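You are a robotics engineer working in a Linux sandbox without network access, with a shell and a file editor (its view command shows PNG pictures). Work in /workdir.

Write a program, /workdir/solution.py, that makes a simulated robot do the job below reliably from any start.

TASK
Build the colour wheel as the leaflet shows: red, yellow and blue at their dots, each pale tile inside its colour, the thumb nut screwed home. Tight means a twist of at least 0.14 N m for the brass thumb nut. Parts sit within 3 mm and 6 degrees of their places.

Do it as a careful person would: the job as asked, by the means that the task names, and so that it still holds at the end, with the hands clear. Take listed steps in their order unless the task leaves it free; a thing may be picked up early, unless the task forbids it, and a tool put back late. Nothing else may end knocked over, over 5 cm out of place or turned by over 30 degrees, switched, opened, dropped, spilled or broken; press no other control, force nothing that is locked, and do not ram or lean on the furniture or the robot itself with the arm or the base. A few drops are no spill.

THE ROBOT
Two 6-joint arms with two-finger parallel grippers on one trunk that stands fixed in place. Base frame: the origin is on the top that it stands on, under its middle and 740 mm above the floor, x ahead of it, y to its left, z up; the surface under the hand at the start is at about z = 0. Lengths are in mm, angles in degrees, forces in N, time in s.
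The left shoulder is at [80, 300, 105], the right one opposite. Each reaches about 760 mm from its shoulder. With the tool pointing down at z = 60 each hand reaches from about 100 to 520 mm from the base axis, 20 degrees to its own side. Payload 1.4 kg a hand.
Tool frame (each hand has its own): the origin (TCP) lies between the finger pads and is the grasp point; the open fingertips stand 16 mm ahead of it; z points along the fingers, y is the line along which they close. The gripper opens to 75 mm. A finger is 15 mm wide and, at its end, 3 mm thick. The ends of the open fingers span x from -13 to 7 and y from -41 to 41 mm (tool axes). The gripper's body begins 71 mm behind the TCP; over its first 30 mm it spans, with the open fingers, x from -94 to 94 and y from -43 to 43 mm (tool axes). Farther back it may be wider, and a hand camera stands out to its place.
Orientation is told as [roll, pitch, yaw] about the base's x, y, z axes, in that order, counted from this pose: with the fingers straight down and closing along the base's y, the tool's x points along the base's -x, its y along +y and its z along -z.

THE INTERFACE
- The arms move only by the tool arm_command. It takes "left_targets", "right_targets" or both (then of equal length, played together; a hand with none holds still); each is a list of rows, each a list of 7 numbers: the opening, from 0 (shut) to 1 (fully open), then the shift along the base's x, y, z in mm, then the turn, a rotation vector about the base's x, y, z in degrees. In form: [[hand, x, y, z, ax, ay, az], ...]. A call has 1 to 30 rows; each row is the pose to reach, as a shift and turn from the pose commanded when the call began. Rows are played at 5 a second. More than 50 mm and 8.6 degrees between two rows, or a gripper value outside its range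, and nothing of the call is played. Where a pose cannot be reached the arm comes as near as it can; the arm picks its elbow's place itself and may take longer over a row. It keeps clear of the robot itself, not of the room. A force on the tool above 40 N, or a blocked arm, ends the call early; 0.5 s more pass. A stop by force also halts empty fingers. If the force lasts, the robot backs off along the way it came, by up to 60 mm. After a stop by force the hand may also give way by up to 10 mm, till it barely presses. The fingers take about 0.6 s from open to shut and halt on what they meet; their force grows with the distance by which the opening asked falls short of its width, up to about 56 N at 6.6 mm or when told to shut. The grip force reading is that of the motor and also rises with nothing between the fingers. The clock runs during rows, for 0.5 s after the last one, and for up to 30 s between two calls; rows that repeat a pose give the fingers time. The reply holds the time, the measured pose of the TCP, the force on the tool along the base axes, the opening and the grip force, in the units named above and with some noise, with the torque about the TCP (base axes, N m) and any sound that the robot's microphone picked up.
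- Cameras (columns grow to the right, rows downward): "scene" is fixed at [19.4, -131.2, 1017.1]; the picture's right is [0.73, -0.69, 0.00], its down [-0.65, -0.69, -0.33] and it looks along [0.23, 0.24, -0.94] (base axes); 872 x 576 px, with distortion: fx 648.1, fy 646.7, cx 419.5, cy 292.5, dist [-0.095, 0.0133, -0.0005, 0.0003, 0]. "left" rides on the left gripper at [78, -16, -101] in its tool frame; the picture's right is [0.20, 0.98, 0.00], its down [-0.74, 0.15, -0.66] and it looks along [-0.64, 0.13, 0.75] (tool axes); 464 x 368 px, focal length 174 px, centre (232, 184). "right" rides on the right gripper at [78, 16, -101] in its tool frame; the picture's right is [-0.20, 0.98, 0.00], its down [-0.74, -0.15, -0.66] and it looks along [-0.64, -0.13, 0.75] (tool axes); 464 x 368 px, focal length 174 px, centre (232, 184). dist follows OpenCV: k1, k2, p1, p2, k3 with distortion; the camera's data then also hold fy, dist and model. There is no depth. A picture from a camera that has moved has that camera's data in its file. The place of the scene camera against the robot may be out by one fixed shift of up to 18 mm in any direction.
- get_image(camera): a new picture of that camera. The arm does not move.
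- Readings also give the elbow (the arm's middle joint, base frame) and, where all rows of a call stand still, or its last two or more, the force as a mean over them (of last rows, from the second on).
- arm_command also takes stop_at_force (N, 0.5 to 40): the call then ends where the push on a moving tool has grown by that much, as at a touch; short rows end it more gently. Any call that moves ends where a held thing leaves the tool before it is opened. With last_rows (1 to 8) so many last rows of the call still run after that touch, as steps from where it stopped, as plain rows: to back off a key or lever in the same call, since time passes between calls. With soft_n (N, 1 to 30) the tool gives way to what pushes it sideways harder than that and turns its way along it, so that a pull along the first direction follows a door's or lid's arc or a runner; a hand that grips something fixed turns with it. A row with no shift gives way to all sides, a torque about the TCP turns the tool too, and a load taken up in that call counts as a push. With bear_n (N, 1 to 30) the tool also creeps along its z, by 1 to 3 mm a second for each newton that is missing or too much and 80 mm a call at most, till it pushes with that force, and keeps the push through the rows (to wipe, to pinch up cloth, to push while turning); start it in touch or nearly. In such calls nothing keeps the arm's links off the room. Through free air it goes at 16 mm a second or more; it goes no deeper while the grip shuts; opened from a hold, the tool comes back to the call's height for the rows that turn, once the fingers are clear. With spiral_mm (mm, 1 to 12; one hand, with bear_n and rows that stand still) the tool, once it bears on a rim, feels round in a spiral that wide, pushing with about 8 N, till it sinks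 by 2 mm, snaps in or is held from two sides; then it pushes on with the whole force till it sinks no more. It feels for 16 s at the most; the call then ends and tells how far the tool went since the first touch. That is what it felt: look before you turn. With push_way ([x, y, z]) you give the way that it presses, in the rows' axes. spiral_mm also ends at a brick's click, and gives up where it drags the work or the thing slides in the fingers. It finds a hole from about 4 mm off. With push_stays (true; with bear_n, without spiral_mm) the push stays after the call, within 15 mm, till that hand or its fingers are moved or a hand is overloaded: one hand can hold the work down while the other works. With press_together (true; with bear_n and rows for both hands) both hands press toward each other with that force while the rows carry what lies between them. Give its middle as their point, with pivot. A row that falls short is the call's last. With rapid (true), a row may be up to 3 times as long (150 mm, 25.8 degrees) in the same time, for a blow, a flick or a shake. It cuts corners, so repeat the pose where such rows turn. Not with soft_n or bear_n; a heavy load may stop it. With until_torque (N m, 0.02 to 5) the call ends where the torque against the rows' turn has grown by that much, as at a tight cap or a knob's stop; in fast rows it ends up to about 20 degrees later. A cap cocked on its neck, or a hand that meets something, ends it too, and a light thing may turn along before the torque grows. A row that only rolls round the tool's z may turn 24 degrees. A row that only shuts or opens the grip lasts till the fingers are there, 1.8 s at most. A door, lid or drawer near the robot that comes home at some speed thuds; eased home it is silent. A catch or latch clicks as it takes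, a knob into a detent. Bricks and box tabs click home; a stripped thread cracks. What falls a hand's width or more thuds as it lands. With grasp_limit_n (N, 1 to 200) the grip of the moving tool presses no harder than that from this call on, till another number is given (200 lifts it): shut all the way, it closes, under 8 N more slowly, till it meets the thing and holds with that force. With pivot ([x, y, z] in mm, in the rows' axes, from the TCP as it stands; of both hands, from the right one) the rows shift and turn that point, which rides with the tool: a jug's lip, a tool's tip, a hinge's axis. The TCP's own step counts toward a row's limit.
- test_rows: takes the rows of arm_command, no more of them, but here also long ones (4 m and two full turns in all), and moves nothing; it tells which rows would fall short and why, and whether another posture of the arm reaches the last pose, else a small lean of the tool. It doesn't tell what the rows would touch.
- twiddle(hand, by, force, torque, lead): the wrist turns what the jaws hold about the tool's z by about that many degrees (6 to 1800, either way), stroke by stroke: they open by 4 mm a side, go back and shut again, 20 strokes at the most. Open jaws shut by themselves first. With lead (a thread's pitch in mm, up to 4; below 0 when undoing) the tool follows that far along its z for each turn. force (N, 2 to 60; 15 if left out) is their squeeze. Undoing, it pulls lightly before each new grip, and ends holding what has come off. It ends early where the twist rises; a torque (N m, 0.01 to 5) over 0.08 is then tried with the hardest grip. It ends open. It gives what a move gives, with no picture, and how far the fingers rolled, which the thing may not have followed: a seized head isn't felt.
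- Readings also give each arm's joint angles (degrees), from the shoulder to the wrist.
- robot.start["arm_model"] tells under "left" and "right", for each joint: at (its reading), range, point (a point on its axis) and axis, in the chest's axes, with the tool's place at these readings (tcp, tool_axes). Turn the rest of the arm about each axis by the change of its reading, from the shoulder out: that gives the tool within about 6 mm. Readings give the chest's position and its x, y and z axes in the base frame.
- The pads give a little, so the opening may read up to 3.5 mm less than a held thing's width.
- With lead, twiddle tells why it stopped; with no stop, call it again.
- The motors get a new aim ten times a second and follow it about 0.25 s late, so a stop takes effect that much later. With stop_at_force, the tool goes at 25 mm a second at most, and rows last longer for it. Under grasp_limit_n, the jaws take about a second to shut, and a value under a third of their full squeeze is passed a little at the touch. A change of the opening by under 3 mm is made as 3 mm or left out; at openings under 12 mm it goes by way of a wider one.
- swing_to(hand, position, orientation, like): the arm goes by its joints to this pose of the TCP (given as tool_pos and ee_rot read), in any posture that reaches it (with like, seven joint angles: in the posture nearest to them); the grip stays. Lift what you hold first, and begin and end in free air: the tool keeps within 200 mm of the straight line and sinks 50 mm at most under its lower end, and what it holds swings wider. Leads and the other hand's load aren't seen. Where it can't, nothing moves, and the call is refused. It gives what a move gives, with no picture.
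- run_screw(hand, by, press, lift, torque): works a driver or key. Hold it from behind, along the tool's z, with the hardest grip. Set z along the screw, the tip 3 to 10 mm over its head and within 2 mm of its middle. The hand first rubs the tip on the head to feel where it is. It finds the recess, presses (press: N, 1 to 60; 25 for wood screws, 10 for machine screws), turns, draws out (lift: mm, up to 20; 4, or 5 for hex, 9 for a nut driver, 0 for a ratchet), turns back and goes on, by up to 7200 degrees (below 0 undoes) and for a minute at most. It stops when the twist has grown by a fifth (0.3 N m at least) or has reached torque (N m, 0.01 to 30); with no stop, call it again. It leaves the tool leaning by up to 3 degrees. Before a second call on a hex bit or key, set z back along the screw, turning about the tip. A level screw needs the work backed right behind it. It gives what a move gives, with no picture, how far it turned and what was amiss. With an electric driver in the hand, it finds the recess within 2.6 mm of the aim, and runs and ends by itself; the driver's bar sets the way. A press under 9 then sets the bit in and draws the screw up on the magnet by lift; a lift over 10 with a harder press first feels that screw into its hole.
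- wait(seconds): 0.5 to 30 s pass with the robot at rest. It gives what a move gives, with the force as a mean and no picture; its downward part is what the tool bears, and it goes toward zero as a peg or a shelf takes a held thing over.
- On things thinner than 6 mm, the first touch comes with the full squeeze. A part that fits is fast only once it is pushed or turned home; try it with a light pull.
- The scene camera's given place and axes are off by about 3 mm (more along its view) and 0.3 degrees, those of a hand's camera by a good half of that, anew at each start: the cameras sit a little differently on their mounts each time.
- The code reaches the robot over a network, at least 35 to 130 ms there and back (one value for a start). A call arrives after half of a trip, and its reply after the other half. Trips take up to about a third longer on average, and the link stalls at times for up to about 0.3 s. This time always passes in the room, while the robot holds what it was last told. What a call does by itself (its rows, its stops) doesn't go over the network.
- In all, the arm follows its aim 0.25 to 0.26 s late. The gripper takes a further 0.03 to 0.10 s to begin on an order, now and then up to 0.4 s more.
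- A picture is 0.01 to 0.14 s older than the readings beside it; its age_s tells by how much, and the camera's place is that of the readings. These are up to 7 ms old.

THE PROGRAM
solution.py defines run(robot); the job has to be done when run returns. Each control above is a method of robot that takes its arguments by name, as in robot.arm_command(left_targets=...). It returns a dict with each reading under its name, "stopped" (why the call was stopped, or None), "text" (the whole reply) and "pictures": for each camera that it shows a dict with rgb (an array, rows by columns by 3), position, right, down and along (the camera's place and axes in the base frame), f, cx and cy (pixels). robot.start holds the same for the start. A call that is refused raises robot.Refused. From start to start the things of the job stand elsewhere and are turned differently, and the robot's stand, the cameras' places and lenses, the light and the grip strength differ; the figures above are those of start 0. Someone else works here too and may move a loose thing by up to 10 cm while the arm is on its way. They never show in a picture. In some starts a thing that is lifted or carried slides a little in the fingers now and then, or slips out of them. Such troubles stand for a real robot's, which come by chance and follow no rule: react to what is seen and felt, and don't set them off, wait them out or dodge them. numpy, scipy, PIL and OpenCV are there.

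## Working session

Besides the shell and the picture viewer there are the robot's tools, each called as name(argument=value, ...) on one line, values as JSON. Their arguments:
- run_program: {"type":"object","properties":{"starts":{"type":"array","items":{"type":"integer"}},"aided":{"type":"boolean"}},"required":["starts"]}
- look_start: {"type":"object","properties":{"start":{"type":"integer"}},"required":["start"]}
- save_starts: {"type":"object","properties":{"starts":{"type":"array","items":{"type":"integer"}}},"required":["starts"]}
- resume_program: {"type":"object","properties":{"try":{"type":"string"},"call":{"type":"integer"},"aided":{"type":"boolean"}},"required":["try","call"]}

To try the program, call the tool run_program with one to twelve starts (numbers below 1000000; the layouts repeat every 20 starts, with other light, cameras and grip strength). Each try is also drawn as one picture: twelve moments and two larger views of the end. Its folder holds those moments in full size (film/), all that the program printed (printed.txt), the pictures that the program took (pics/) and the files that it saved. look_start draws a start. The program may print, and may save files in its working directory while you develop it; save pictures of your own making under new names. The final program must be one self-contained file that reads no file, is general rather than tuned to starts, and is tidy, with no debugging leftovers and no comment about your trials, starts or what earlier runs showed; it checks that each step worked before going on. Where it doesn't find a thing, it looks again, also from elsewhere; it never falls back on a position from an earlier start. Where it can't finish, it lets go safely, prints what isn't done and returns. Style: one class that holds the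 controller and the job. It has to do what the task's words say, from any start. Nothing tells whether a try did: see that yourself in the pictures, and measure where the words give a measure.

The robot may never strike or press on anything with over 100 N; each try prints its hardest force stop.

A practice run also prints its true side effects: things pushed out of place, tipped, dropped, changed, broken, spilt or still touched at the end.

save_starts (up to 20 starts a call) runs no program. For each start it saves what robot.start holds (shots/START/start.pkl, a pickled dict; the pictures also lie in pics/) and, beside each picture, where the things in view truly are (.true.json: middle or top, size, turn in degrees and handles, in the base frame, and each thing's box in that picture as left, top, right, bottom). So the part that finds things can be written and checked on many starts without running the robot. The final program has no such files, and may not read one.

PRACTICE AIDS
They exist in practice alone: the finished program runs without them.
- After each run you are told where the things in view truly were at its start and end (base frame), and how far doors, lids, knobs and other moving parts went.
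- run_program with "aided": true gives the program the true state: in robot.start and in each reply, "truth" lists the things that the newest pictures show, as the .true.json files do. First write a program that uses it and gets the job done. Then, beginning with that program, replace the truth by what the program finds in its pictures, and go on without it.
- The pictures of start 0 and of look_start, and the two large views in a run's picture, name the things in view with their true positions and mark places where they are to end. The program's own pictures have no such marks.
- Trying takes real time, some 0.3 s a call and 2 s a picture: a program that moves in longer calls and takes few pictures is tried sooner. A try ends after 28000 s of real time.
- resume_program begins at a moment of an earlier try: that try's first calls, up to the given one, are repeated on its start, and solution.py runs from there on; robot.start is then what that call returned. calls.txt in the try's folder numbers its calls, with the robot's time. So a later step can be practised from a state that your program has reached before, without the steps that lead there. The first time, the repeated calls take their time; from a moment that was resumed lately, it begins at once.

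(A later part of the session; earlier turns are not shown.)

```bash
cd /workdir && cat src/b_arm.py && cat build.py && cat src/z_dev.py
```

```text
# -------------------------------------------------------------------------------------------- an arm

def describe_arm(start, side):
    """An arm's geometry, and room for what is learnt about it."""
    model, chest = start["arm_model"][side], np.array(start["chest position"])
    axes, tool = np.array(model["axis"], float)[JOINTS], read_tool(start, side)
    arm = SimpleNamespace(side=side, sign=1 if side == "left" else -1,
                          at=np.radians(model["at"])[JOINTS], limits=np.radians(model["range"])[JOINTS],
                          axes=axes / np.linalg.norm(axes, axis=1, keepdims=True),
                          points=np.array(model["point"])[JOINTS] + chest,
                          home=axes_pose(model["tool_axes"], model["tcp"] + chest),
                          mount=inverse(tool) @ read_camera(start["pictures"][side]),
                          errors=np.zeros(15), white=np.ones(3), aim=tool, opening=OPEN, board=None, parked=True)
    arm.joints = solve(arm, tool, arm.at)
    return arm


def forward(arm, joints):
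    """The tool's pose as the arm reads it, and its Jacobian."""
    pose, axes, points = np.eye(4), [], []
    for axis, point, angle in zip(arm.axes, arm.points, joints - arm.at):
        axes.append(pose[:3, :3] @ axis)
        points.append(pose[:3, :3] @ point + pose[:3, 3])
        link = pose_of(turn=axis * angle)
        link[:3, 3] = point - link[:3, :3] @ point
        pose = pose @ link
    pose = pose @ arm.home
    return pose, np.vstack([np.cross(axes, pose[:3, 3] - points).T, np.transpose(axes)])


def solve(arm, pose, joints):
    """Joint readings for a pose as the arm reads it, or None."""
    for _ in range(25):
        now, jacobian = forward(arm, joints)
        miss = np.r_[pose[:3, 3] - now[:3, 3], turn_of(pose @ inverse(now))]
        if abs(miss).max() < 1e-3:
            return joints
        step = np.linalg.lstsq(jacobian, miss, rcond=None)[0]
        joints = joints + step * min(1, 0.5 / abs(step).max())
    return None


def true_tool(arm, joints, errors=None):
    """Where the tool really is. The errors are six joint offsets, six of the camera's mount and a shift."""
    errors = arm.errors if errors is None else errors
    return moved(forward(arm, joints + errors[:6])[0], errors[12:])


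def true_mount(arm, errors=None):
    errors = arm.errors if errors is None else errors
    return arm.mount @ pose_of(errors[6:9], errors[9:12])


def bearing(arm, pose):
    """Direction from the arm's base to a pose."""
    return np.arctan2(pose[1, 3] - arm.points[0, 1], pose[0, 3] - arm.points[0, 0])


def joints_for(arm, tool):
    """Joint readings that truly bring the tool to this pose, whatever the joints' limits, or None."""
    heading = bearing(arm, tool @ pose_of((-44, 0, -120)))
    roll = wrap(yaw_of(tool @ DOWN) - heading)
    seed = np.r_[heading / arm.axes[0, 2], np.radians([25, 85, 60, 90]), roll / arm.axes[5, 2]]
    joints = solve(arm, moved(tool, -arm.errors[12:]), seed)
    return None if joints is None else joints - arm.errors[:6]


def leeway(arm, joints):
    """How far the joints are from their limits."""
    if joints is None:
        return -np.inf
    return min((joints - arm.limits[:, 0]).min(), (arm.limits[:, 1] - joints).min())


def joints_leaning(arm, tool):
    """Joint readings for the pose, with the fingers leaning outward as far as the wrist's limit demands."""
    heading = bearing(arm, tool)
    for lean in np.arange(0, 45, 2) * DEG:
        joints = joints_for(arm, moved(tool, turn=lean * np.array([np.sin(heading), -np.cos(heading), 0])))
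        if leeway(arm, joints) > 2 * DEG:
            return joints
    return None


def joints_pushing(arm, tool, force):
    """The joints' aim with which the tool, held at this pose, pushes with this force."""
    joints = joints_leaning(arm, tool)
    return None if joints is None else joints + forward(arm, joints)[1][:3].T @ force / STIFFNESS


def upright(x, y, z, yaw, lean=0.0):
    """A tool pose with the fingers down, or leaning away from the camera."""
    return level_pose(x, y, z, yaw) @ DOWN @ pose_of(turn=(0, -lean, 0))
"""build.py final | dev [main.py [run_dir ncall]]"""
import sys,re,pickle,base64,zlib
from types import SimpleNamespace
src=''.join(open(f'src/{n}.py').read() for n in ('a_head','b_arm','c_job'))
if sys.argv[1]=='final':
    src=''.join(l for l in src.splitlines(True) if '#DEV' not in l)
else:
    state=None
    if len(sys.argv)>3:
        state=base64.b64encode(zlib.compress(pickle.load(open(sys.argv[3]+'/log.pkl','rb'))[1][int(sys.argv[4])][1])).decode()
    src+=open('src/z_dev.py').read()+f'STATE = {state!r}\n'
    src+=open(sys.argv[2]).read() if len(sys.argv)>2 else 'def MAIN(job): job.build()\n'
compile(src,'solution.py','exec')
open('solution.py','w').write(src); print(len(src.splitlines()),'lines')


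import pickle, traceback, time as _time, base64, zlib
np.set_printoptions(precision=2, suppress=True, linewidth=200)
def _fmt(v):
    if isinstance(v, (float, np.floating)): return '%.2f' % v
    if isinstance(v, (np.ndarray, list, tuple)):
        try: return '[' + ' '.join('%.2f' % x for x in np.ravel(v)) + ']'
        except Exception: return str(v)
    return str(v)
def _shape_name(s): return None if s is None else [n for n in ('LARGE', 'SMALL', 'SPACER', 'POINTER', 'NUT') if globals()[n] is s][0]
class Dev(ColourWheel):
    def __init__(self, robot):
        self.events = []; self.ncall = 0; self.npic = 0; self.out = open('notes.txt', 'w'); self.states = {}; self.t0 = _time.time()
        if STATE is None: super().__init__(robot)
        else:
            self.robot, self.reply = robot, robot.start
            d = pickle.loads(zlib.decompress(base64.b64decode(STATE)))
            for p in d['parts']:
                p.shape = globals()[p.shape]
                if p.seen is not None: p.seen.shape = p.shape
            vars(self).update(d)
            if 'left_width' not in self.reply: self.reply = d['last_reply']
    def note(self, *a):
        print('%6.1f c%d p%d' % (self.reply['time_s'], self.ncall, self.npic), *map(_fmt, a), file=self.out, flush=True)
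    def log(self, kind, *a):
        if kind == 'call':
            self.ncall += 1
            control, arm, args = a
            r = {k: v for k, v in self.reply.items() if k not in ('pictures', 'truth')}
            self.events.append(('call', self.ncall, control, arm.side, args, r, arm.joints))
            if self.reply['stopped']: self.note('STOPPED', self.reply['stopped'])
            elif 'short' in self.reply['text'] or 'reach' in self.reply['text']: self.note('TEXT', self.reply['text'][:300].replace('\n', ' | '))
        elif kind == 'view':
            self.ncall += 1; self.npic += 1
            arm, picture, view = a
            self.events.append(('view', self.npic, arm.side, dict(f=picture['f'], cx=picture['cx'], cy=picture['cy'], white=arm.white), view.pose, self.tool(arm), self.width(arm), arm.joints, self.ncall))
        elif kind == 'fit':
            self.events.append(('fit', self.npic, _shape_name(a[0]), a[1].pose, a[1].share, a[1].count))
    def checkpoint(self, name):
        d = {k: v for k, v in vars(self).items() if k not in ('robot', 'reply', 'events', 'out', 'states', 't0')}
        d['last_reply'] = {k: v for k, v in self.reply.items() if k not in ('pictures', 'truth')}
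        shapes = [p.shape for p in self.parts]
        for p in self.parts:
            p.shape = _shape_name(p.shape)
            if p.seen is not None: p.seen.shape = None
        self.states[self.ncall] = (name, pickle.dumps(d))
        for p, s in zip(self.parts, shapes):
            p.shape = s
            if p.seen is not None: p.seen.shape = s
        self.note('CHECKPOINT', name)
def run(robot):
    job = Dev(robot)
    try:
        MAIN(job)
    except Exception:
        job.note(traceback.format_exc()); print(traceback.format_exc()[-300:])
    job.note('END real', _time.time() - job.t0)
    pickle.dump((job.events, job.states), open('log.pkl', 'wb'))
    print('time', job.reply['time_s'], 'placed', sum(p.placed for p in job.parts))
```

```bash
cd /workdir && sed -n 1,360p src/c_job.py
```

```text
# ----------------------------------------------------------------------------------------- the parts

def list_parts():
    """The parts in the leaflet's order, each with its colour and its seat in the board's frame."""
    def part(name, shape, tint, seat):
        return SimpleNamespace(name=name, shape=shape, tint=tint, seat=seat, seen=None, placed=False)

    parts = [part(f"{kind} {name} tile", shape, tints[k],
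                  level_pose(0, 0, POCKET_Z - LATTICE_Z, angle * DEG) @ pose_of((shape.seat_radius, 0, 0)))
             for k, (kind, shape) in enumerate((("large", LARGE), ("pale", SMALL)))
             for name, (angle, *tints) in COLOURS.items()]
    z = 0.0
    for name, shape, tint in (("spacer", SPACER, (29, 0.48)), ("pointer", POINTER, None),
                              ("thumb nut", NUT, (41, 0.79))):
        parts.append(part(name, shape, tint, level_pose(0, 0, z, POINTER_YAW)))
        z += shape.top
    return parts


def colour_misfit(part, colour):
    """How far a hue, saturation and brightness are from a part's; up to about 16 it may be that part."""
    hue, saturation, value = colour
    if part.tint is None:
        return (max(0, value - 0.3) / 0.06) ** 2
    spread = 16 if 90 < part.tint[0] < 320 else 8
    return (wrap(hue - part.tint[0], 360) / spread) ** 2 + ((saturation - part.tint[1]) / 0.09) ** 2


def tipped(out, up, tilt, twist):
    return pose_of((out, 0, up), (0, -tilt * DEG, twist * DEG))


def entry_of(part):
    """The pose, in the frame of its seat, in which a part is lined up."""
    if part.shape.hole:
        return pose_of((0, 0, POST_Z - LATTICE_Z - part.seat[2, 3] + 6))
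    return tipped(*TIPPING[0][:4])


def grasp_of(shape, yaw, lean, height=None):
    """The tool's pose in a part's frame; a leaning hand keeps its fingertips at the same height."""
    tips = shape.grip_z - TIP if height is None else height
    return upright(0, 0, tips + TIP * np.cos(lean) + 5 * np.sin(lean), yaw, lean)


class ColourWheel:
    """The controller of both arms, and the job."""

    def __init__(self, robot):
        self.robot, self.reply = robot, robot.start
        self.arms = [describe_arm(robot.start, side) for side in ("left", "right")]
        self.parts = list_parts()
        self.held, self.grip = None, None       # the part in hand, and its pose in the tool's frame
        self.homes = []                         # where the parts lay at first

    # ---------------------------------------------------------------------------------------- moving

    def call(self, control, arm, **arguments):
        self.reply = getattr(self.robot, control)(**arguments)
        read = np.radians(self.reply[arm.side + "_joint angles"])[JOINTS]
        arm.joints = solve(arm, read_tool(self.reply, arm.side), read)
        self.log('call', control, arm, arguments)  #DEV

    def width(self, arm):
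        return self.reply[arm.side + "_width"]

    def tool(self, arm):
        return true_tool(arm, arm.joints)

    def play(self, arm, path, **options):
        """Send an arm along these joint readings, about one row for each. False if it was stopped."""
        poses = [arm.aim]
        for joints in path:
            last, pose = poses[-1], forward(arm, joints)[0]
            shift, turn = pose[:3, 3] - last[:3, 3], turn_of(pose @ inverse(last))
            steps = int(max(np.linalg.norm(shift) / 48, np.linalg.norm(turn) / (8.3 * DEG))) + 1
            poses += [moved(last, shift * k / steps, turn * k / steps) for k in range(1, steps + 1)]
        poses.pop(0)
        while poses:
            rows = []
            while poses and len(rows) < 30:
                turn = turn_of(poses[0] @ inverse(arm.aim)) / DEG
                if np.linalg.norm(turn) > 165:
                    break
                last = poses.pop(0)
                rows.append(np.r_[arm.opening / OPEN, last[:3, 3] - arm.aim[:3, 3], turn].tolist())
            self.call("arm_command", arm, **{arm.side + "_targets": rows}, **options)
            arm.aim = last
            if self.reply["stopped"]:
                arm.aim = read_tool(self.reply, arm.side)
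                return False
        return True

    def ease_along(self, arm, legs, fade=10):
        """Short moves, each a pose, the push there and a number of rows, with a dither against sticking."""
        path = [solve(arm, arm.aim, arm.joints)]
        for pose, force, rows in legs:
            goal = joints_pushing(arm, pose, np.array(force, float))
            if goal is None:
                return False
            path += list(np.linspace(path[-1], goal, rows + 1)[1:])
        path = path[1:] + path[-1:] * fade
        done = self.play(arm, [joints + DITHER * (-1) ** k * min(1, (len(path) - 1 - k) / fade)
                               for k, joints in enumerate(path)])
        self.note('ease miss', np.r_[self.tool(arm)[:3, 3] - pose[:3, 3], turn_of(self.tool(arm) @ inverse(pose)) / DEG], 'F', self.reply[arm.side + '_force'])  #DEV
        return done

    def ease_to(self, arm, tool):
        """A short move through free air, from which the arm's lag is learnt."""
        distance = np.linalg.norm(tool[:3, 3] - self.tool(arm)[:3, 3])
        if self.ease_along(arm, [(tool, (0, 0, 0), int(distance / 7) + 1)]):
            read = read_tool(self.reply, arm.side)
            lag = read[:3, 3] - arm.aim[:3, 3]
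            arm.aim = moved(arm.aim, np.where(abs(lag) > 4, 0.8, [0.5, 0.5, 0.2]) * lag,
                            0.4 * turn_of(read @ inverse(arm.aim)))

    def touch_down(self, arm, tool):
        """Lower the hand till it rests lightly on something that is expected at this pose."""
        for beyond in (7, 12):
            self.ease_along(arm, [(moved(tool, (0, 0, -beyond)), (0, 0, 0), 5)], 6)
            if self.tool(arm)[2, 3] > tool[2, 3] - beyond + 5:
                return True
        return False

    def vertical(self, arm, start, z, pace=20.0):
        """Joint readings that take the tool from a pose straight up or down to a height."""
        heights = np.linspace(start[2, 3], z, int(abs(z - start[2, 3]) / pace) + 2)[1:]
        return [joints_leaning(arm, at_height(start, height)) for height in heights]

    def cruising_height(self, arm, tool):
        """The TCP height at which the hand and its load pass over the knobs and, near it, over the post."""
        below, span = (self.held.shape.grip_z, max(50, self.held.shape.span)) if self.held else (16, 50)
        near = np.clip((span + 80 - gap(tool, arm.board)) / 50, 0, 1) if arm.board is not None else 1
        return below + 54 + 36 * near

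    def travel(self, arm, goal):
        """Up, across and down to a tool pose. False if the arm didn't get there."""
        if arm.parked:
            for other in self.arms:
                if not other.parked:
                    self.park(other)
        arm.parked = False
        here = self.tool(arm)
        above = [at_height(pose, max(pose[2, 3], self.cruising_height(arm, pose))) for pose in (here, goal)]
        first, last = (joints_leaning(arm, pose) for pose in above)
        if first is None or last is None:
            return False
        path = self.vertical(arm, here, above[0][2, 3]) + [first]
        steps = int(max(gap(here, goal) / 32, abs(last - first).max() / (7 * DEG))) + 2
        for share in np.linspace(0, 1, steps + 1)[1:]:
            pose = true_tool(arm, first + (last - first) * share)
            pose[0, 3] = min(pose[0, 3], max(here[0, 3], goal[0, 3]) + 5)
            z = (1 - share) * above[0][2, 3] + share * above[1][2, 3]
            path.append(joints_leaning(arm, at_height(pose, max(z, self.cruising_height(arm, pose)))))
        path += [last] + self.vertical(arm, above[1], goal[2, 3])
        self.play(arm, [joints for joints in path + path[-1:] if joints is not None])
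        return np.linalg.norm(self.tool(arm)[:3, 3] - goal[:3, 3]) < 16

    def rise(self, arm, by, pace=10.0):
        here = self.tool(arm)
        path = self.vertical(arm, here, here[2, 3] + by, pace)
        self.play(arm, [joints for joints in path + path[-1:] if joints is not None])

    def set_jaws(self, arm, opening, **options):
        arm.opening = opening
        self.call("arm_command", arm, **{arm.side + "_targets": [[opening / OPEN, 0, 0, 0, 0, 0, 0]] * 2}, **options)

    def park(self, arm):
        """Move a hand out of the other one's way."""
        arm.parked = False
        self.travel(arm, upright(330, arm.sign * 450, 120, arm.sign * 0.4))
        arm.parked = True

    # --------------------------------------------------------------------------------------- looking

    def look(self, arm):
        picture = self.robot.get_image(camera=arm.side)["pictures"][arm.side]
        arm.joints = solve(arm, read_camera(picture) @ inverse(arm.mount), arm.joints)
        tool = self.tool(arm)
        view = make_view(picture, tool @ true_mount(arm), tool, self.width(arm) + 1, arm.white)
        self.log('view', arm, picture, view)  #DEV
        return view

    def fit_board(self, view, pose, spread):
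        """Refine the board's pose on the edges that its tiles leave in sight."""
        view = SimpleNamespace(**{**vars(view), "hidden": view.hidden.copy()})
        for part in self.parts:
            if part.placed:
                hide(view, part.shape, pose @ part.seat @ pose_of((0, 0, 4)), 1)
        sigma = (10, 10, 4 * spread, spread, spread, 10)
        fit = fit_edges(view, None, levelled(pose, LATTICE_Z), sigma, (6, 4, 2.5, 1.5, 1.5))
        self.note('board', fit.share, fit.count, fit.pose[:3, 3], turn_of(fit.pose) / DEG)  #DEV
        self.log('fit', None, fit)  #DEV
        return fit.pose if fit.share > 0.6 and fit.count > 70 else None

    def find_board(self, arm, view, spread=0.5):
        """Bring the board's pose up to date from a picture; spread is how far (degrees) the hand may lean."""
        pose = self.fit_board(view, arm.board, spread)
        if pose is None:
            self.note('BOARD LOST')  #DEV
            fit = spot_board(view, self.tool(arm)[:3, 3], [np.zeros(2)])
            pose = None if fit is None else self.fit_board(view, fit.pose, spread)
            if pose is None:
                return False
            change = levelled(pose, LATTICE_Z) @ inverse(levelled(arm.board, LATTICE_Z))
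            for other in self.arms:
                other.board = None if other.board is None else change @ other.board
        arm.board = pose
        return True

    def viewpoint(self, arm, target, turn, lean, z=125):
        """A tool pose that looks at a target, turned by so much from the arm's own heading."""
        yaw = bearing(arm, target) + turn
        place = target[:2, 3] - (40 + 200 * lean) * np.array([np.cos(yaw), np.sin(yaw)])
        base = arm.points[0, :2]
        radius = np.linalg.norm(place - base)
        return upright(*(base + (place - base) * np.clip(radius, 210, 390) / radius), z, yaw, lean)

    def fit_errors(self, arm, sightings, touched=False):
        """Choose the arm's errors so that all sightings show one level board. Gives the worst misfit."""
        spread = np.r_[np.array([0.6, 0.6, 0.6, 4, 3, 2]) * DEG, [2] * 3, [0.15 * DEG] * 3]
        noise = np.array([0.8, 0.8, 0.5, 0.1 * DEG, 0.1 * DEG, 0.2 * DEG])

        def boards(errors):
            return [true_tool(arm, joints, errors) @ true_mount(arm, errors) @ seen for joints, seen in sightings]

        def misfits(values):
            errors, board = values[:15], inverse(level_pose(*values[15:17], LATTICE_Z, values[17]))
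            tip = carry(inverse(true_mount(arm, errors) @ sightings[-1][1]), np.array([0, 0, TIP]))
            at_home = true_tool(arm, arm.at, errors)[:3, 3] - arm.home[:3, 3]
            return np.concatenate([offset_of(board @ pose) / noise for pose in boards(errors)]
                                  + [[touched * tip[2] / 0.2], errors[:12] / spread, at_home / (3, 3, 12)])

        last = boards(arm.errors)[-1]
        result = least_squares(misfits, np.r_[arm.errors, last[:2, 3], yaw_of(last)], x_scale="jac")
        arm.errors = result.x[:15]
        arm.board = boards(arm.errors)[-1]
        self.note('calib', arm.side, arm.errors[:6] / DEG, arm.errors[6:9], arm.errors[12:], 'worst', abs(result.fun[:-15]).max(), 'board', arm.board[:3, 3], yaw_of(arm.board) / DEG)  #DEV
        return abs(result.fun[:-15]).max()

    def calibrate(self, arm):
        """Learn an arm's errors and its camera's colour cast from several views of the board."""
        tilts = [np.array([a, b]) * DEG for a in (-4, 0, 4) for b in (-4, 0, 4)]
        for x, y in ((310, 100), (260, 40), (330, 180), (240, 140)):
            self.travel(arm, upright(x, arm.sign * y, 140, -arm.sign * 0.4))
            view = self.look(arm)
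            fit = spot_board(view, self.tool(arm)[:3, 3], tilts)
            if fit is None:
                continue
            sightings, whites = [(arm.joints, inverse(view.pose) @ fit.pose)], [rim_colours(view, fit.pose)]
            worst = self.fit_errors(arm, sightings)
            for turn, lean, z in ((75, 0, 125), (0, -12, 110), (-75, 0, 125), (0, 18, 125)):
                self.travel(arm, self.viewpoint(arm, arm.board, turn * DEG, lean * DEG, z))
                view = self.look(arm)
                if self.find_board(arm, view, 3 / len(sightings)):
                    sightings.append((arm.joints, inverse(view.pose) @ arm.board))
                    whites.append(rim_colours(view, arm.board))
                    worst = self.fit_errors(arm, sightings)
            arm.white = white_of(np.vstack(whites))
            self.note('white', arm.white)  #DEV
            if len(sightings) >= 4 and worst < 5 and self.touch_rim(arm):
                sightings.append((arm.joints, inverse(self.tool(arm) @ true_mount(arm)) @ arm.board))
                worst = self.fit_errors(arm, sightings, True)
                self.rise(arm, 30)
                if worst < 5:
                    return
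        raise RuntimeError("the board can't be found")

    def touch_rim(self, arm):
        """Rest the shut fingertips on the board's rim and look at the board from there."""
        heading = bearing(arm, arm.board)
        x, y = arm.board[:2, 3] - DOT_RADIUS * np.array([np.cos(heading), np.sin(heading)])
        tool = upright(x, y, LATTICE_Z + TIP, heading)
        arm.opening = 0
        self.travel(arm, moved(tool, (0, 0, 20)))
        self.ease_to(arm, moved(tool, (0, 0, 9)))
        done = self.touch_down(arm, tool) and self.find_board(arm, self.look(arm))
        self.note('rim', done, (inverse(arm.board) @ self.tool(arm))[:3, 3])  #DEV
        return done

    def recognise(self, arm, view):
        """Add the loose things in a picture to those seen before, and share them all out among the parts."""
        loose = [part for part in self.parts if not part.placed]
        centre = carry(self.tool(arm), np.array([-10.0, 0, 0]))
        fits = [part.seen for part in loose if part.seen]
        for shape in (LARGE, SMALL, SPACER, POINTER, NUT):
            alike = [part for part in loose if part.shape is shape]
            fits += [fit for fit in (spot_parts(view, shape, TRAY_Z, centre, 140, 12) if alike else [])
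                     if fit.worth > (0.5 if shape is NUT else 0.62) and gap(fit.pose, arm.board) > BOARD_RADIUS
                     and min(colour_misfit(part, fit.colour) for part in alike) < 16]
        things = []
        for fit in sorted(fits, key=lambda fit: -fit.worth):
            if all(gap(fit.pose, other.pose) > 22 for other in things):
                things.append(fit)
        costs = np.full((len(loose), len(things)), 30.0)
        for k, part in enumerate(loose):
            before = part.seen  #DEV
            part.seen = None
            part.before = before  #DEV
            for n, fit in enumerate(things):
                if fit.shape is part.shape and colour_misfit(part, fit.colour) < 16:
                    costs[k, n] = colour_misfit(part, fit.colour) + 20 * (1 - fit.worth)
        for k, n in zip(*linear_sum_assignment(costs)):
            if costs[k, n] < 30:
                loose[k].seen = things[n]
                if loose[k].before is not things[n]: self.log('fit', things[n].shape, things[n]); self.note('  saw', loose[k].name, things[n].worth, things[n].pose[:3, 3], yaw_of(things[n].pose) / DEG, things[n].colour, colour_misfit(loose[k], things[n].colour))  #DEV
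        for part in loose: part.before = None  #DEV

    def survey(self, arm):
        """Look over the tray on this arm's side of the board."""
        middle = arm.board[1, 3] + arm.sign * 265
        arm.opening = OPEN
        for x, y, lean in ((380, -50, 0), (250, -50, -12), (250, 50, -12), (380, 50, 0)):
            self.travel(arm, upright(x, middle + arm.sign * y, 90, 0, lean * DEG))
            self.recognise(arm, self.look(arm))

    def search(self, part, near):
        """Look for a part all over the table, first near a place."""
        self.note('SEARCH', part.name)  #DEV
        part.seen = None
        places = [np.array([x, y]) for x in (200, 310, 420) for y in range(-480, 481, 120)]
        for x, y in sorted(places, key=lambda place: np.linalg.norm(place - near)):
            arm = self.arms[int(y < 0)]
            arm.opening = OPEN
            self.travel(arm, self.viewpoint(arm, level_pose(x + 20, y, 0, 0), 0, -8 * DEG, 90))
            self.recognise(arm, self.look(arm))
            if part.seen:
                return
        raise RuntimeError(f"the {part.name} can't be found")

    # -------------------------------------------------------------------------------------- planning

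    def strain(self, arm, tool):
        """How awkward a tool pose is: near a joint's limit, the arm's base, the mast or the leaflet."""
        corners = carry(tool, BODY)
        if (np.linalg.norm(corners[:, :2] - arm.points[0, :2], axis=1).min() < 85
                or np.linalg.norm(corners[:, :2], axis=1).min() < 60):
            return np.inf
        room = leeway(arm, joints_for(arm, tool))
        overhang = (corners[:, 0] - 0.55 * corners[:, 2]).max() - np.sort(np.array(self.homes)[:, 0])[-2] - 35
        return (7 * DEG / room) ** 2 + max(0, overhang) / 5 if room > 3.5 * DEG else np.inf

    def grasps(self, shape):
        """Ways to hold a part, each with a cost, the upright ones first."""
        yaws = np.arange(-180, 180, 15)
        if shape is SMALL:
            yaws = yaws[abs(yaws) < 110]
        if shape is POINTER:
            yaws = [0, 180]
        return [(grasp_of(shape, yaw * DEG, lean * DEG), (lean / 11) ** 2)
                for lean in (0, 10, 20, 30) for yaw in yaws]

    def best_move(self, part, source, targets, entry, upright_only=False):
        """The cheapest (cost, arm, grasp, target) that takes a part from a pose to one of an arm's targets."""
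        best = (np.inf, None, None, None)
        for arm in self.arms:
            for grasp, cost in self.grasps(part.shape):
                if cost >= best[0] or (cost and upright_only):
```

```bash
cd /workdir && sed -n 360,670p src/c_job.py; cat exp_nut.py sm.py
```

```text
                if cost >= best[0] or (cost and upright_only):
                    break
                cost += self.strain(arm, moved(source @ grasp, (0, 0, 20)))
                for target in targets(arm):
                    total = cost
                    for pose in (target @ entry, target):
                        total += self.strain(arm, pose @ grasp) / 2 if total < best[0] else 0
                    if total < best[0]:
                        best = (total, arm, grasp, target)
        return best

    def alike_poses(self, shape, pose):
        """The poses in which a part looks the same."""
        return [pose @ level_pose(0, 0, 0, yaw) for yaw in np.arange(0, 2 * np.pi - 1e-6, shape.period or np.pi / 6)]

    def free_spot(self, part):
        """The roomiest place on the table between the mast and the board."""
        board = self.arms[0].board[:2, 3]
        others = self.homes + [other.seen.pose[:2, 3] for other in self.parts
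                               if other.seen and other is not part and not other.placed]

        def room(place):
            return min(np.linalg.norm(place) - 60, np.linalg.norm(place - board) - BOARD_RADIUS,
                       np.linalg.norm(others - place, axis=1).min() - 70, 75) + place[0] / 50

        return max((np.array([x, y]) for x in range(110, 250, 10) for y in range(-100, 101, 10)), key=room)

    def plan(self, part):
        """The arm, grasp and target for a part's next move, and whether that only sets it down on the way."""
        def direct(source):
            return self.best_move(part, source, lambda arm: self.alike_poses(part.shape, arm.board @ part.seat),
                                  entry_of(part), part.shape is NUT)

        cost, *move = direct(part.seen.pose)
        relay = False
        if cost > 4:
            x, y = self.free_spot(part)
            for yaw in np.arange(0, part.shape.period or 1e-3, np.pi / 6):
                stops = self.alike_poses(part.shape, level_pose(x, y, 0, yaw))
                onward = direct(stops[0])[0] + 3.5
                if onward < cost:
                    first, *way = self.best_move(part, part.seen.pose, lambda arm: stops, pose_of((0, 0, 15)))
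                    if first + onward < cost:
                        cost, move, relay = first + onward, way, True
        if cost == np.inf:
            raise RuntimeError(f"the {part.name} is out of reach")
        self.note('PLAN', part.name, move[0].side, 'cost', cost, 'yaw', yaw_of(move[1] @ DOWN) / DEG, 'lean', tilt_of(move[1]) / DEG, 'relay', relay)  #DEV
        return (*move, relay)

    # -------------------------------------------------------------------------------------- handling

    def refit(self, view, part):
        """Bring a lying part's pose up to date if it is still about where it was."""
        fit = fit_edges(view, part.shape, part.seen.pose, (8, 8, 1.5, 0.7, 0.7, 8), (6, 4, 2.5, 1.5, 1.5))
        colour = colour_of(view, part.shape, fit.pose)
        self.note('refit', fit.share, fit.count, offset_of(inverse(part.seen.pose) @ fit.pose)[:3], 'z', fit.pose[2, 3], colour, colour_misfit(part, colour))  #DEV
        self.log('fit', part.shape, fit)  #DEV
        if fit.share < (0.5 if part.shape is NUT else 0.62) or fit.count < 30 or colour_misfit(part, colour) > 25:
            return False
        part.seen.pose = levelled(fit.pose, fit.pose[2, 3])
        return True

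    def pick(self, arm, part, grasp):
        """Take a part from where it lies. False if it has to be tried anew."""
        shape = part.shape
        arm.opening = 2 * shape.radius + 11
        self.travel(arm, moved(part.seen.pose @ grasp, (0, 0, 32)))
        view = self.look(arm)
        if not self.refit(view, part):
            last, part.seen = part.seen.pose, None
            self.recognise(arm, view)
            if not part.seen:
                self.search(part, last[:2, 3])
            return False
        for _ in range(3):
            self.ease_to(arm, moved(part.seen.pose @ grasp, (0, 0, 8)))
            if not self.refit(self.look(arm), part):
                self.rise(arm, 30)
                return False
            if gap(self.tool(arm), part.seen.pose @ grasp) < 2.5:
                break
        lying = part.seen.pose.copy()
        resting = moved(grasp, (0, 0, TIP - shape.grip_z if shape.hole else 0))
        touched = self.touch_down(arm, lying @ resting)
        lying[2, 3] = self.tool(arm)[2, 3] - resting[2, 3]
        if shape.hole:
            self.ease_to(arm, lying @ grasp)
        self.set_jaws(arm, 0)
        grip = inverse(self.tool(arm)) @ lying
        self.note('shut', self.width(arm), 'touched', touched, 'z', lying[2, 3], 'seen', part.seen.pose[2, 3], 'off', (grasp @ grip)[:3, 3])  #DEV
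        grip[1, 3] = 0
        self.held, self.grip = part, grip
        if self.holding(arm):
            self.rise(arm, 30)
            if self.check_grip(arm, self.look(arm)):
                return True
        self.let_go(arm)
        return False

    def holding(self, arm):
        return abs(self.width(arm) + 1.5 - 2 * self.held.shape.radius) < 4

    def let_go(self, arm):
        """Open the jaws a little and draw them up."""
        part, self.held = self.held, None
        part.seen.pose = levelled(self.tool(arm) @ self.grip, min(TRAY_Z, (self.tool(arm) @ self.grip)[2, 3]))
        self.set_jaws(arm, 2 * part.shape.radius + 11)
        self.rise(arm, 30)

    def check_grip(self, arm, view):
        """Measure how the held part sits in the fingers, and hide it in the view. False if it's gone."""
        shape, tool = self.held.shape, self.tool(arm)
        if not self.holding(arm):
            self.note('LOST', self.width(arm))  #DEV
            return False
        fit = fit_edges(view, shape, tool @ self.grip, (4, 4, 0.3, 0.4, 0.4, 8))
        loose = fit_edges(view, shape, tool @ self.grip, (4, 4, 5, 3, 8, 8), (6, 4, 2.5, 1.5, 1.5))  #DEV
        self.log('fit', shape, fit)  #DEV
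        self.note('grip', fit.share, fit.count, 'change', offset_of(inverse(tool @ self.grip) @ fit.pose) / [1, 1, 1, DEG, DEG, DEG], 'at', (inverse(tool) @ fit.pose)[:3, 3], 'loose', loose.share, offset_of(inverse(tool @ self.grip) @ loose.pose) / [1, 1, 1, DEG, DEG, DEG])  #DEV
        self.grip = inverse(tool) @ fit.pose
        hide(view, shape, fit.pose, 3)
        return True

    def hand_for(self, pose):
        """The tool pose that holds the part in this pose."""
        return pose @ inverse(self.grip)

    def held_offset(self, arm, pose):
        """How far the held part is from a pose, in that pose's axes."""
        return offset_of(inverse(pose) @ self.tool(arm) @ self.grip)

    def set_down(self, arm, target):
        self.travel(arm, self.hand_for(moved(target, (0, 0, 15))))
        if self.holding(arm):
            self.touch_down(arm, self.hand_for(target))
        self.let_go(arm)

    def line_up(self, arm, entry):
        """Hold the part at a pose in the board's frame, going by pictures that show both. False if either is lost."""
        for _ in range(6):
            goal = self.hand_for(arm.board @ entry)
            far = gap(goal, self.tool(arm)) > 15
            if far:
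                self.travel(arm, moved(goal, (0, 0, 8)))
            else:
                self.ease_to(arm, goal)
            view = self.look(arm)
            if not self.check_grip(arm, view) or not self.find_board(arm, view):
                return False
            miss = self.held_offset(arm, arm.board @ entry)
            self.note('lineup', miss / [1, 1, 1, DEG, DEG, DEG])  #DEV
            if not far and np.hypot(*miss[:2]) < 1.8:
                return True
        return True

    def tip_in(self, arm, seat):
        """Dip a tile's inner edge into its pocket, slide it against the inner wall and lay it flat."""
        self.ease_along(arm, [(self.hand_for(seat @ tipped(*place)), seat[:3, :3] @ (-inward, 0, -down), rows)
                              for *place, inward, down, rows in TIPPING[1:]], 6)
        self.note('TIPPED', self.held.name, self.held_offset(arm, seat) / [1, 1, 1, DEG, DEG, DEG])  #DEV
        return self.held_offset(arm, seat)[2] < 2.5

    def slip_on(self, arm, seat):
        """Feel a part onto the post in a small spiral and lower it."""
        top = entry_of(self.held)[2, 3] - 6
        legs = [(self.hand_for(seat @ pose_of((0, 0, top))), (0, 0, -0.8), 5)]
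        legs += [(self.hand_for(seat @ pose_of((*(ray * radius), top))), (0, 0, -0.8), 2)
                 for ray, radius in zip(fan(0, 3 * np.pi, 7), np.linspace(1.5, 3.5, 7))]
        legs += [(self.hand_for(seat @ pose_of((0, 0, top - 10))), (0, 0, 0), 5)]
        self.ease_along(arm, legs, 6)
        self.note('SLIPPED', self.held.name, top, self.held_offset(arm, seat) / [1, 1, 1, DEG, DEG, DEG])  #DEV
        if self.held.shape is NUT: self.checkpoint('nut on'); raise RuntimeError('stop')  #DEV
        if self.held_offset(arm, seat)[2] > top - 4:
            return False
        self.ease_along(arm, [(self.hand_for(seat @ pose_of((0, 0, top / 3))), (0, 0, 0), 6),
                              (self.hand_for(seat), (0, 0, -2.5), 6)], 6)
        self.note('LOWERED', self.held.name, self.held_offset(arm, seat) / [1, 1, 1, DEG, DEG, DEG])  #DEV
        return self.held_offset(arm, seat)[2] < 3

    def insert(self, arm, target):
        """Bring the held part to its seat and leave it there; failing that, set it down."""
        part = self.held
        seat = inverse(arm.board) @ target
        for _ in range(6):
            if not self.line_up(arm, seat @ entry_of(part)):
                break
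            if part.shape is NUT: self.checkpoint('nut above')  #DEV
            if (self.slip_on if part.shape.hole else self.tip_in)(arm, arm.board @ seat):
                self.let_go(arm)
                return True
            self.rise(arm, entry_of(part)[2, 3] - self.held_offset(arm, arm.board @ seat)[2], 4)
        raise RuntimeError(f"the {part.name} doesn't go in")

    # -------------------------------------------------------------------------------------- screwing

    def nut_hand(self, arm, yaw, height):
        """The tool pose that grips the nut when that stands so high above its seat."""
        return upright(*arm.board[:2, 3], LATTICE_Z + self.parts[-1].seat[2, 3] + height + NUT.grip_z + 3, yaw)

    def longest_stroke(self, arm):
        """The longest run of clockwise yaws, up to a good half turn, through which an arm can turn the nut."""
        runs = [[]]
        for yaw in bearing(arm, arm.board) + np.arange(119, -120, -7) * DEG:
            free = all(self.strain(arm, self.nut_hand(arm, yaw, height)) < 6 for height in (0, 10))
            runs.append(runs[-1] + [yaw] if free else [])
        return max(runs, key=len)[-29:]

    def nut_height(self, arm):
        """How high the nut stands above its seat, or None if it isn't seen on the post."""
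        view = self.look(arm)
        if not self.find_board(arm, view):
            return None
        seat = levelled(arm.board, arm.board[2, 3]) @ self.parts[-1].seat
        fit = max((fit_edges(view, NUT, moved(seat, (0, 0, z)), (0.3, 0.3, 3, 0.3, 0.3, 1), (2.5, 1.5, 1.5))
                   for z in range(0, 13, 2)), key=lambda fit: fit.share)
        self.log('fit', NUT, fit)  #DEV
        self.note('NUT seen', fit.share, fit.count, (inverse(seat) @ fit.pose)[:3, 3])  #DEV
        return fit.pose[2, 3] - seat[2, 3] if fit.share > 0.5 else None

    def swing_round_nut(self, arm, yaw, height):
        """Bring the open fingers round the nut at this yaw."""
        goal, here = self.nut_hand(arm, yaw, height), self.tool(arm)
        arm.opening = 2 * NUT.radius + 12
        if gap(goal, here) > 5 or here[2, 3] > goal[2, 3] + 12:
            self.travel(arm, moved(goal, (0, 0, 20)))
            self.find_board(arm, self.look(arm))
        else:
            heading = bearing(arm, arm.board)
            start = heading + wrap(yaw_of(here @ DOWN) - heading)
            yaws = np.linspace(start, yaw, int(abs(yaw - start) / (7.5 * DEG)) + 2)
            self.play(arm, [joints_leaning(arm, self.nut_hand(arm, step, height)) for step in yaws])
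        self.ease_to(arm, self.nut_hand(arm, yaw, height))

    def run_nut_down(self, arm, stroke):
        """Turn the nut down, stroke by stroke, till it meets the pointer."""
        height = 8.0
        for _ in range(int(12 * 360 / (7 * len(stroke)))):
            self.swing_round_nut(arm, stroke[0], height)
            seen = self.nut_height(arm)
            height = height if seen is None else seen
            self.set_jaws(arm, 0, grasp_limit_n=15)
            yaws = np.linspace(stroke[0], stroke[-1], len(stroke) * (2 if height < 2 else 1))
            free = self.play(arm, [joints_pushing(arm, self.nut_hand(arm, yaw, height), np.array([0, 0, -1.5]))
                                   for yaw in yaws], until_torque=0.1)
            self.note('NUT turned', free, (stroke[0] - yaw_of(self.tool(arm) @ DOWN)) / DEG, self.width(arm), self.reply[arm.side + '_ft_torque'], self.held_offset(arm, arm.board)[:3])  #DEV
            self.set_jaws(arm, 2 * NUT.radius + 12)
            if not free and height < 1.8:
                return True
        return False

    def tighten(self, arm, stroke):
        """Twist the nut tight with a firm grip, bearing down so that the board stays put."""
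        yaw = max(stroke[:-3], key=lambda yaw: leeway(arm, joints_for(arm, self.nut_hand(arm, yaw - 15 * DEG, 0))))
        self.swing_round_nut(arm, yaw, 0)
        self.checkpoint('snug')  #DEV
        self.nut_height(arm)
        self.set_jaws(arm, 0, grasp_limit_n=200)
        hand, push = self.tool(arm), np.array([0, 0, -10.0])
        self.play(arm, [joints_pushing(arm, hand, push * share) for share in np.linspace(0.2, 1, 5)])
        for turn in np.arange(1, 41) * DEG:
            self.play(arm, [joints_pushing(arm, moved(hand, turn=(0, 0, -turn)), push)] * 3)
            twist = self.reply[arm.side + "_ft_torque"][2]
            self.note('NUT twist', turn / DEG, offset_of(inverse(hand) @ self.tool(arm)) / [1, 1, 1, DEG, DEG, DEG], self.reply[arm.side + '_force'], self.reply[arm.side + '_ft_torque'], [l for l in self.reply['text'].split('\n') if not l.startswith(('left', 'right', 'chest', 'time'))])  #DEV
            if round(turn / DEG) % 4 == 0: self.find_board(arm, self.look(arm))  #DEV
            if twist > 0.9:
                break
        hand = self.tool(arm)
        self.play(arm, [joints_pushing(arm, hand, push * share) for share in np.linspace(0.8, 0, 5)])
        self.set_jaws(arm, 2 * NUT.radius + 12)
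        self.nut_height(arm)
        self.rise(arm, 40)

    def screw_home(self):
        arm, stroke = max(((arm, self.longest_stroke(arm)) for arm in self.arms), key=lambda pair: len(pair[1]))
        self.note('NUT stroke', arm.side, len(stroke))  #DEV
        self.run_nut_down(arm, stroke)
        self.tighten(arm, stroke)

    def install(self, part):
        for _ in range(8):
            if not part.seen:
                self.search(part, self.arms[0].board[:2, 3])
            arm, grasp, target, relay = self.plan(part)
            if not self.pick(arm, part, grasp):
                continue
            if relay:
                self.set_down(arm, target)
            elif self.insert(arm, target):
                part.placed, part.seen = True, None
                return
        raise RuntimeError(f"the {part.name} isn't in its place")

    def build(self):
        for arm in self.arms:
            self.calibrate(arm)
            self.survey(arm)
        for part in self.parts:
            if not part.seen:
                self.search(part, self.arms[0].board[:2, 3])
        self.homes = [part.seen.pose[:2, 3] for part in self.parts if part.seen]
        for part in self.parts:
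            self.checkpoint('before ' + part.name)  #DEV
            self.install(part)


def run(robot):
    ColourWheel(robot).build()
def MAIN(job):
    job.held=job.parts[14]; arm=[a for a in job.arms if not a.parked][0]
    job.let_go(arm); job.screw_home()
"""sm.py run-prefix : summary of the logs"""
import sys,glob,re,numpy as np
for d in sorted(glob.glob(f'runs/{sys.argv[1]}*')):
    L=open(d+'/notes.txt').read().splitlines()
    nums=lambda l:[float(x) for x in re.findall(r'-?\d+\.\d+',l[l.index('['):])]
    T=[(l,nums(l)) for l in L if 'TIPPED' in l]
    print('==',d,L[-1][:40],'tips',len(T),'z',' '.join('%.1f'%n[2] for l,n in T))
    for l,n in T:
        if n[2]>2: print('  ',l[:130])
    for l in L:
        if re.search(r'SLIPPED|LOWERED|SEARCH|LOST|STOPPED|relay True|TEXT|NUT|SLID|FAIL|Error',l): print('  ',l[:170])
    sh=lambda k:[float(l.split(k+' ')[1].split()[0]) for l in L if ' '+k+' ' in l and re.search(r'p\d+ '+k+' ',l)]
    print('   min shares: refit %.2f grip %.2f board %.2f'%tuple(min(sh(k)+[1]) for k in('refit','grip','board')),'lineups',sum('lineup' in l for l in L),'plans',sum('PLAN' in l for l in L),'board count',min([int(l.split('board ')[1].split()[1]) for l in L if re.search(r'p\d+ board ',l)]+[999]))
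```

View /workdir/start0/pics/000_scene.png

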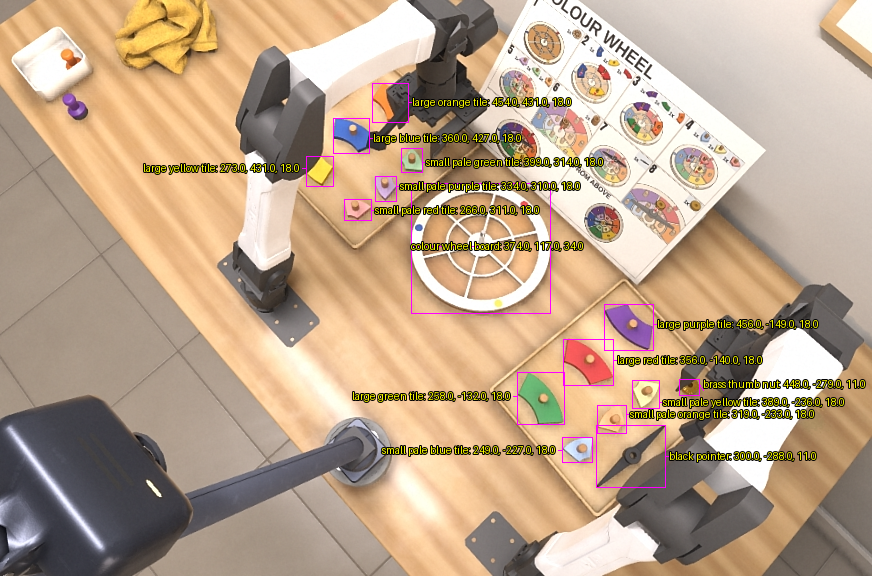

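```bash
cd /workdir && ls runs | tail -12; for d in runs/011*; do echo $d; grep -E "NUT|STOP|END|Error" $d/notes.txt | cut -c1-230 | tail -75; done
```

```text
007_start1
007_start13
007_start9
008_start0
008_start1
008_start13
008_start2
008_start3
008_start9
009_start1
010_start1
011_start1
runs/011_start1
 699.5 c307 p99 NUT stroke right 29
 710.5 c312 p101 NUT seen 0.81 70 [-0.05 0.16 7.33]
 720.8 c315 p101 NUT turned True 195.16 27.40 [-0.05 -0.02 0.10] [-1.84 0.96 45.57]
 731.9 c320 p102 NUT seen 0.80 71 [-0.06 -0.00 6.72]
 740.8 c323 p102 NUT turned True 195.46 26.90 [0.03 -0.05 0.09] [-1.76 1.46 41.35]
 751.5 c328 p103 NUT seen 0.84 75 [0.05 0.03 6.04]
 760.7 c331 p103 NUT turned True 195.06 27.40 [0.04 -0.14 0.09] [-1.82 1.44 42.90]
 771.4 c336 p104 NUT seen 0.85 73 [-0.02 0.16 5.25]
 781.1 c339 p104 NUT turned True 195.46 26.60 [-0.03 -0.03 0.06] [-1.06 -0.87 41.98]
 791.8 c344 p105 NUT seen 0.80 71 [0.02 0.13 4.86]
 801.9 c347 p105 NUT turned True 195.26 27.40 [0.09 -0.10 0.09] [-1.44 0.33 41.49]
 812.7 c352 p106 NUT seen 0.68 72 [-0.01 0.10 3.92]
 822.4 c355 p106 NUT turned True 195.36 26.90 [-0.11 0.12 0.06] [-1.23 0.67 41.22]
 833.5 c360 p107 NUT seen 0.83 71 [-0.01 0.19 3.62]
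 842.4 c363 p107 NUT turned True 195.26 27.20 [-0.04 -0.07 0.06] [-1.71 0.39 41.77]
 853.1 c368 p108 NUT seen 0.88 72 [-0.06 0.23 2.90]
 862.3 c371 p108 NUT turned True 195.46 26.90 [-0.02 -0.05 0.09] [-1.97 1.70 40.76]
 873.3 c376 p109 NUT seen 0.80 76 [0.11 0.24 2.37]
 883.0 c379 p109 NUT turned True 195.36 27.20 [-0.02 -0.01 0.08] [-1.53 0.26 40.07]
 893.7 c384 p110 NUT seen 0.76 68 [-0.02 0.27 1.74]
 910.8 c387 p110 NUT turned True 194.96 26.90 [-0.01 -0.13 0.06] [-1.97 1.54 40.36]
 921.7 c392 p111 NUT seen 0.82 74 [0.06 0.14 1.26]
 937.8 c395 p111 NUT turned True 195.36 26.90 [-0.10 0.01 0.02] [-1.23 -0.35 39.58]
 948.9 c400 p112 NUT seen 0.74 73 [0.07 0.24 0.48]
 965.7 c403 p112 NUT turned True 194.47 27.20 [0.03 -0.12 0.18] [-1.35 -1.71 37.86]
 976.6 c408 p113 NUT seen 0.75 75 [0.10 0.12 0.39]
 993.9 c411 p113 NUT turned True 194.57 26.60 [0.04 -0.03 0.22] [-1.40 -2.68 37.87]
1004.7 c416 p114 NUT seen 0.74 74 [0.09 0.27 0.26]
1013.5 c418 p114 STOPPED stopped in row 30 (right hand): the held thing left the tool; the commanded pose is now the measured one
1013.5 c418 p114 NUT turned False 99.55 0.00 [0.05 -0.08 0.01] [16.15 8.66 37.51]
1022.0 c423 p116 NUT seen 0.76 76 [0.02 0.18 0.52]
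1026.0 c426 p116 NUT twist 1.00 [-0.70 -0.31 1.40 0.10 -0.30 -0.10] [0.20 -0.70 10.30] [-0.18 0.20 0.25] []
1027.2 c427 p116 NUT twist 2.00 [-0.20 -0.37 1.30 0.00 -0.30 -0.00] [3.30 2.40 10.00] [-0.14 0.28 0.38] []
1028.3 c428 p116 NUT twist 3.00 [-0.41 -0.45 1.40 0.10 -0.30 0.10] [1.50 -0.20 9.40] [-0.10 0.16 0.43] []
1029.5 c429 p116 NUT twist 4.00 [0.01 -0.30 1.40 0.00 -0.30 0.20] [3.00 2.30 11.40] [-0.10 0.25 0.63] []
1030.7 c431 p117 NUT twist 5.00 [-0.13 -0.31 1.30 -0.19 -0.40 0.60] [4.30 1.90 11.40] [-0.15 0.21 0.71] []
1031.9 c432 p117 NUT twist 6.00 [-1.18 -0.40 1.70 -0.29 -0.41 1.40] [1.30 0.70 9.70] [-0.10 0.05 0.66] []
1033.2 c433 p117 NUT twist 7.00 [-0.47 -0.25 1.49 -0.28 -0.41 2.50] [3.70 2.80 10.70] [-0.20 0.14 0.72] []
1034.3 c434 p117 NUT twist 8.00 [-0.88 -0.40 1.69 -0.17 -0.51 3.60] [2.80 0.70 10.70] [-0.07 0.10 0.70] []
1035.6 c436 p118 NUT twist 9.00 [-1.01 -0.41 1.79 -0.26 -0.51 4.90] [2.30 1.10 10.10] [-0.04 0.04 0.62] []
1036.7 c437 p118 NUT twist 10.00 [-0.58 -0.55 1.88 -0.05 -0.51 5.80] [1.90 0.20 10.30] [0.04 0.01 0.57] []
1037.9 c438 p118 NUT twist 11.00 [-0.50 -0.49 1.98 -0.24 -0.52 7.00] [1.10 1.20 10.60] [-0.03 0.04 0.59] []
1039.1 c439 p118 NUT twist 12.00 [0.15 -0.69 1.88 -0.02 -0.61 8.30] [2.30 -0.40 10.30] [0.05 0.01 0.56] []
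1040.3 c441 p119 NUT twist 13.00 [-0.41 -0.56 1.87 -0.01 -0.61 9.30] [3.30 0.40 10.50] [0.01 -0.05 0.52] []
1041.5 c442 p119 NUT twist 14.00 [-0.89 -0.93 2.17 -0.11 -0.52 10.80] [1.10 -0.50 8.60] [-0.02 -0.02 0.47] []
1042.6 c443 p119 NUT twist 15.00 [-0.32 -0.78 2.17 -0.00 -0.51 11.70] [1.20 -0.60 9.50] [0.02 -0.03 0.44] []
1043.8 c444 p119 NUT twist 16.00 [-0.45 -0.78 2.26 0.01 -0.51 13.00] [2.70 1.30 10.90] [-0.01 0.01 0.41] []
1045.0 c446 p120 NUT twist 17.00 [-0.79 -1.15 2.36 -0.10 -0.42 14.30] [-0.40 -0.10 10.10] [0.00 0.00 0.38] []
1046.2 c447 p120 NUT twist 18.00 [0.06 -0.85 2.36 0.13 -0.50 15.50] [0.80 -0.30 9.90] [0.01 0.01 0.37] []
1047.4 c448 p120 NUT twist 19.00 [-0.08 -0.71 2.46 0.33 -0.46 16.70] [1.00 0.20 10.00] [0.08 -0.04 0.32] []
1048.6 c449 p120 NUT twist 20.00 [-0.42 -0.65 2.45 0.24 -0.48 17.70] [2.20 0.90 10.40] [0.00 -0.05 0.29] []
1049.8 c451 p121 NUT twist 21.00 [-0.05 -1.00 2.65 0.45 -0.44 19.30] [0.20 0.20 9.30] [0.13 -0.02 0.23] []
1051.0 c452 p121 NUT twist 22.00 [0.09 -0.86 2.65 0.36 -0.46 20.30] [1.30 0.30 10.00] [0.05 -0.06 0.18] []
1052.2 c453 p121 NUT twist 23.00 [-0.11 -0.79 2.74 0.47 -0.43 21.80] [1.10 0.30 9.60] [0.03 -0.03 0.15] []
1053.3 c454 p121 NUT twist 24.00 [-0.17 -1.01 2.84 0.36 -0.35 22.40] [0.80 1.60 9.60] [-0.02 0.01 0.16] []
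1054.6 c456 p122 NUT twist 25.00 [0.05 -1.07 2.84 0.58 -0.41 23.30] [1.30 0.00 9.30] [0.07 -0.03 0.23] []
1055.7 c457 p122 NUT twist 26.00 [0.55 -1.43 3.03 0.47 -0.33 24.30] [0.60 0.40 8.40] [0.11 -0.03 0.26] []
1056.9 c458 p122 NUT twist 27.00 [0.63 -1.21 3.03 0.47 -0.33 24.80] [1.20 -0.40 11.80] [0.09 -0.06 0.35] []
1058.1 c459 p122 NUT twist 28.00 [0.56 -1.28 3.03 0.60 -0.40 25.40] [1.20 0.90 9.00] [0.14 0.00 0.35] []
1059.3 c461 p123 NUT twist 29.00 [0.64 -1.35 3.13 0.60 -0.40 26.10] [3.80 -0.20 9.10] [0.06 0.01 0.48] []
1060.5 c462 p123 NUT twist 30.00 [0.64 -1.35 3.13 0.70 -0.37 26.60] [3.50 0.50 9.40] [0.08 -0.06 0.57] []
1061.8 c463 p123 NUT twist 31.00 [0.51 -3.23 6.33 -14.05 3.33 29.28] [3.40 2.00 9.60] [-0.22 0.41 0.36] []
TypeError: unsupported operand type(s) for -: 'NoneType' and 'float'
1061.8 c463 p123 END real 798.07
```

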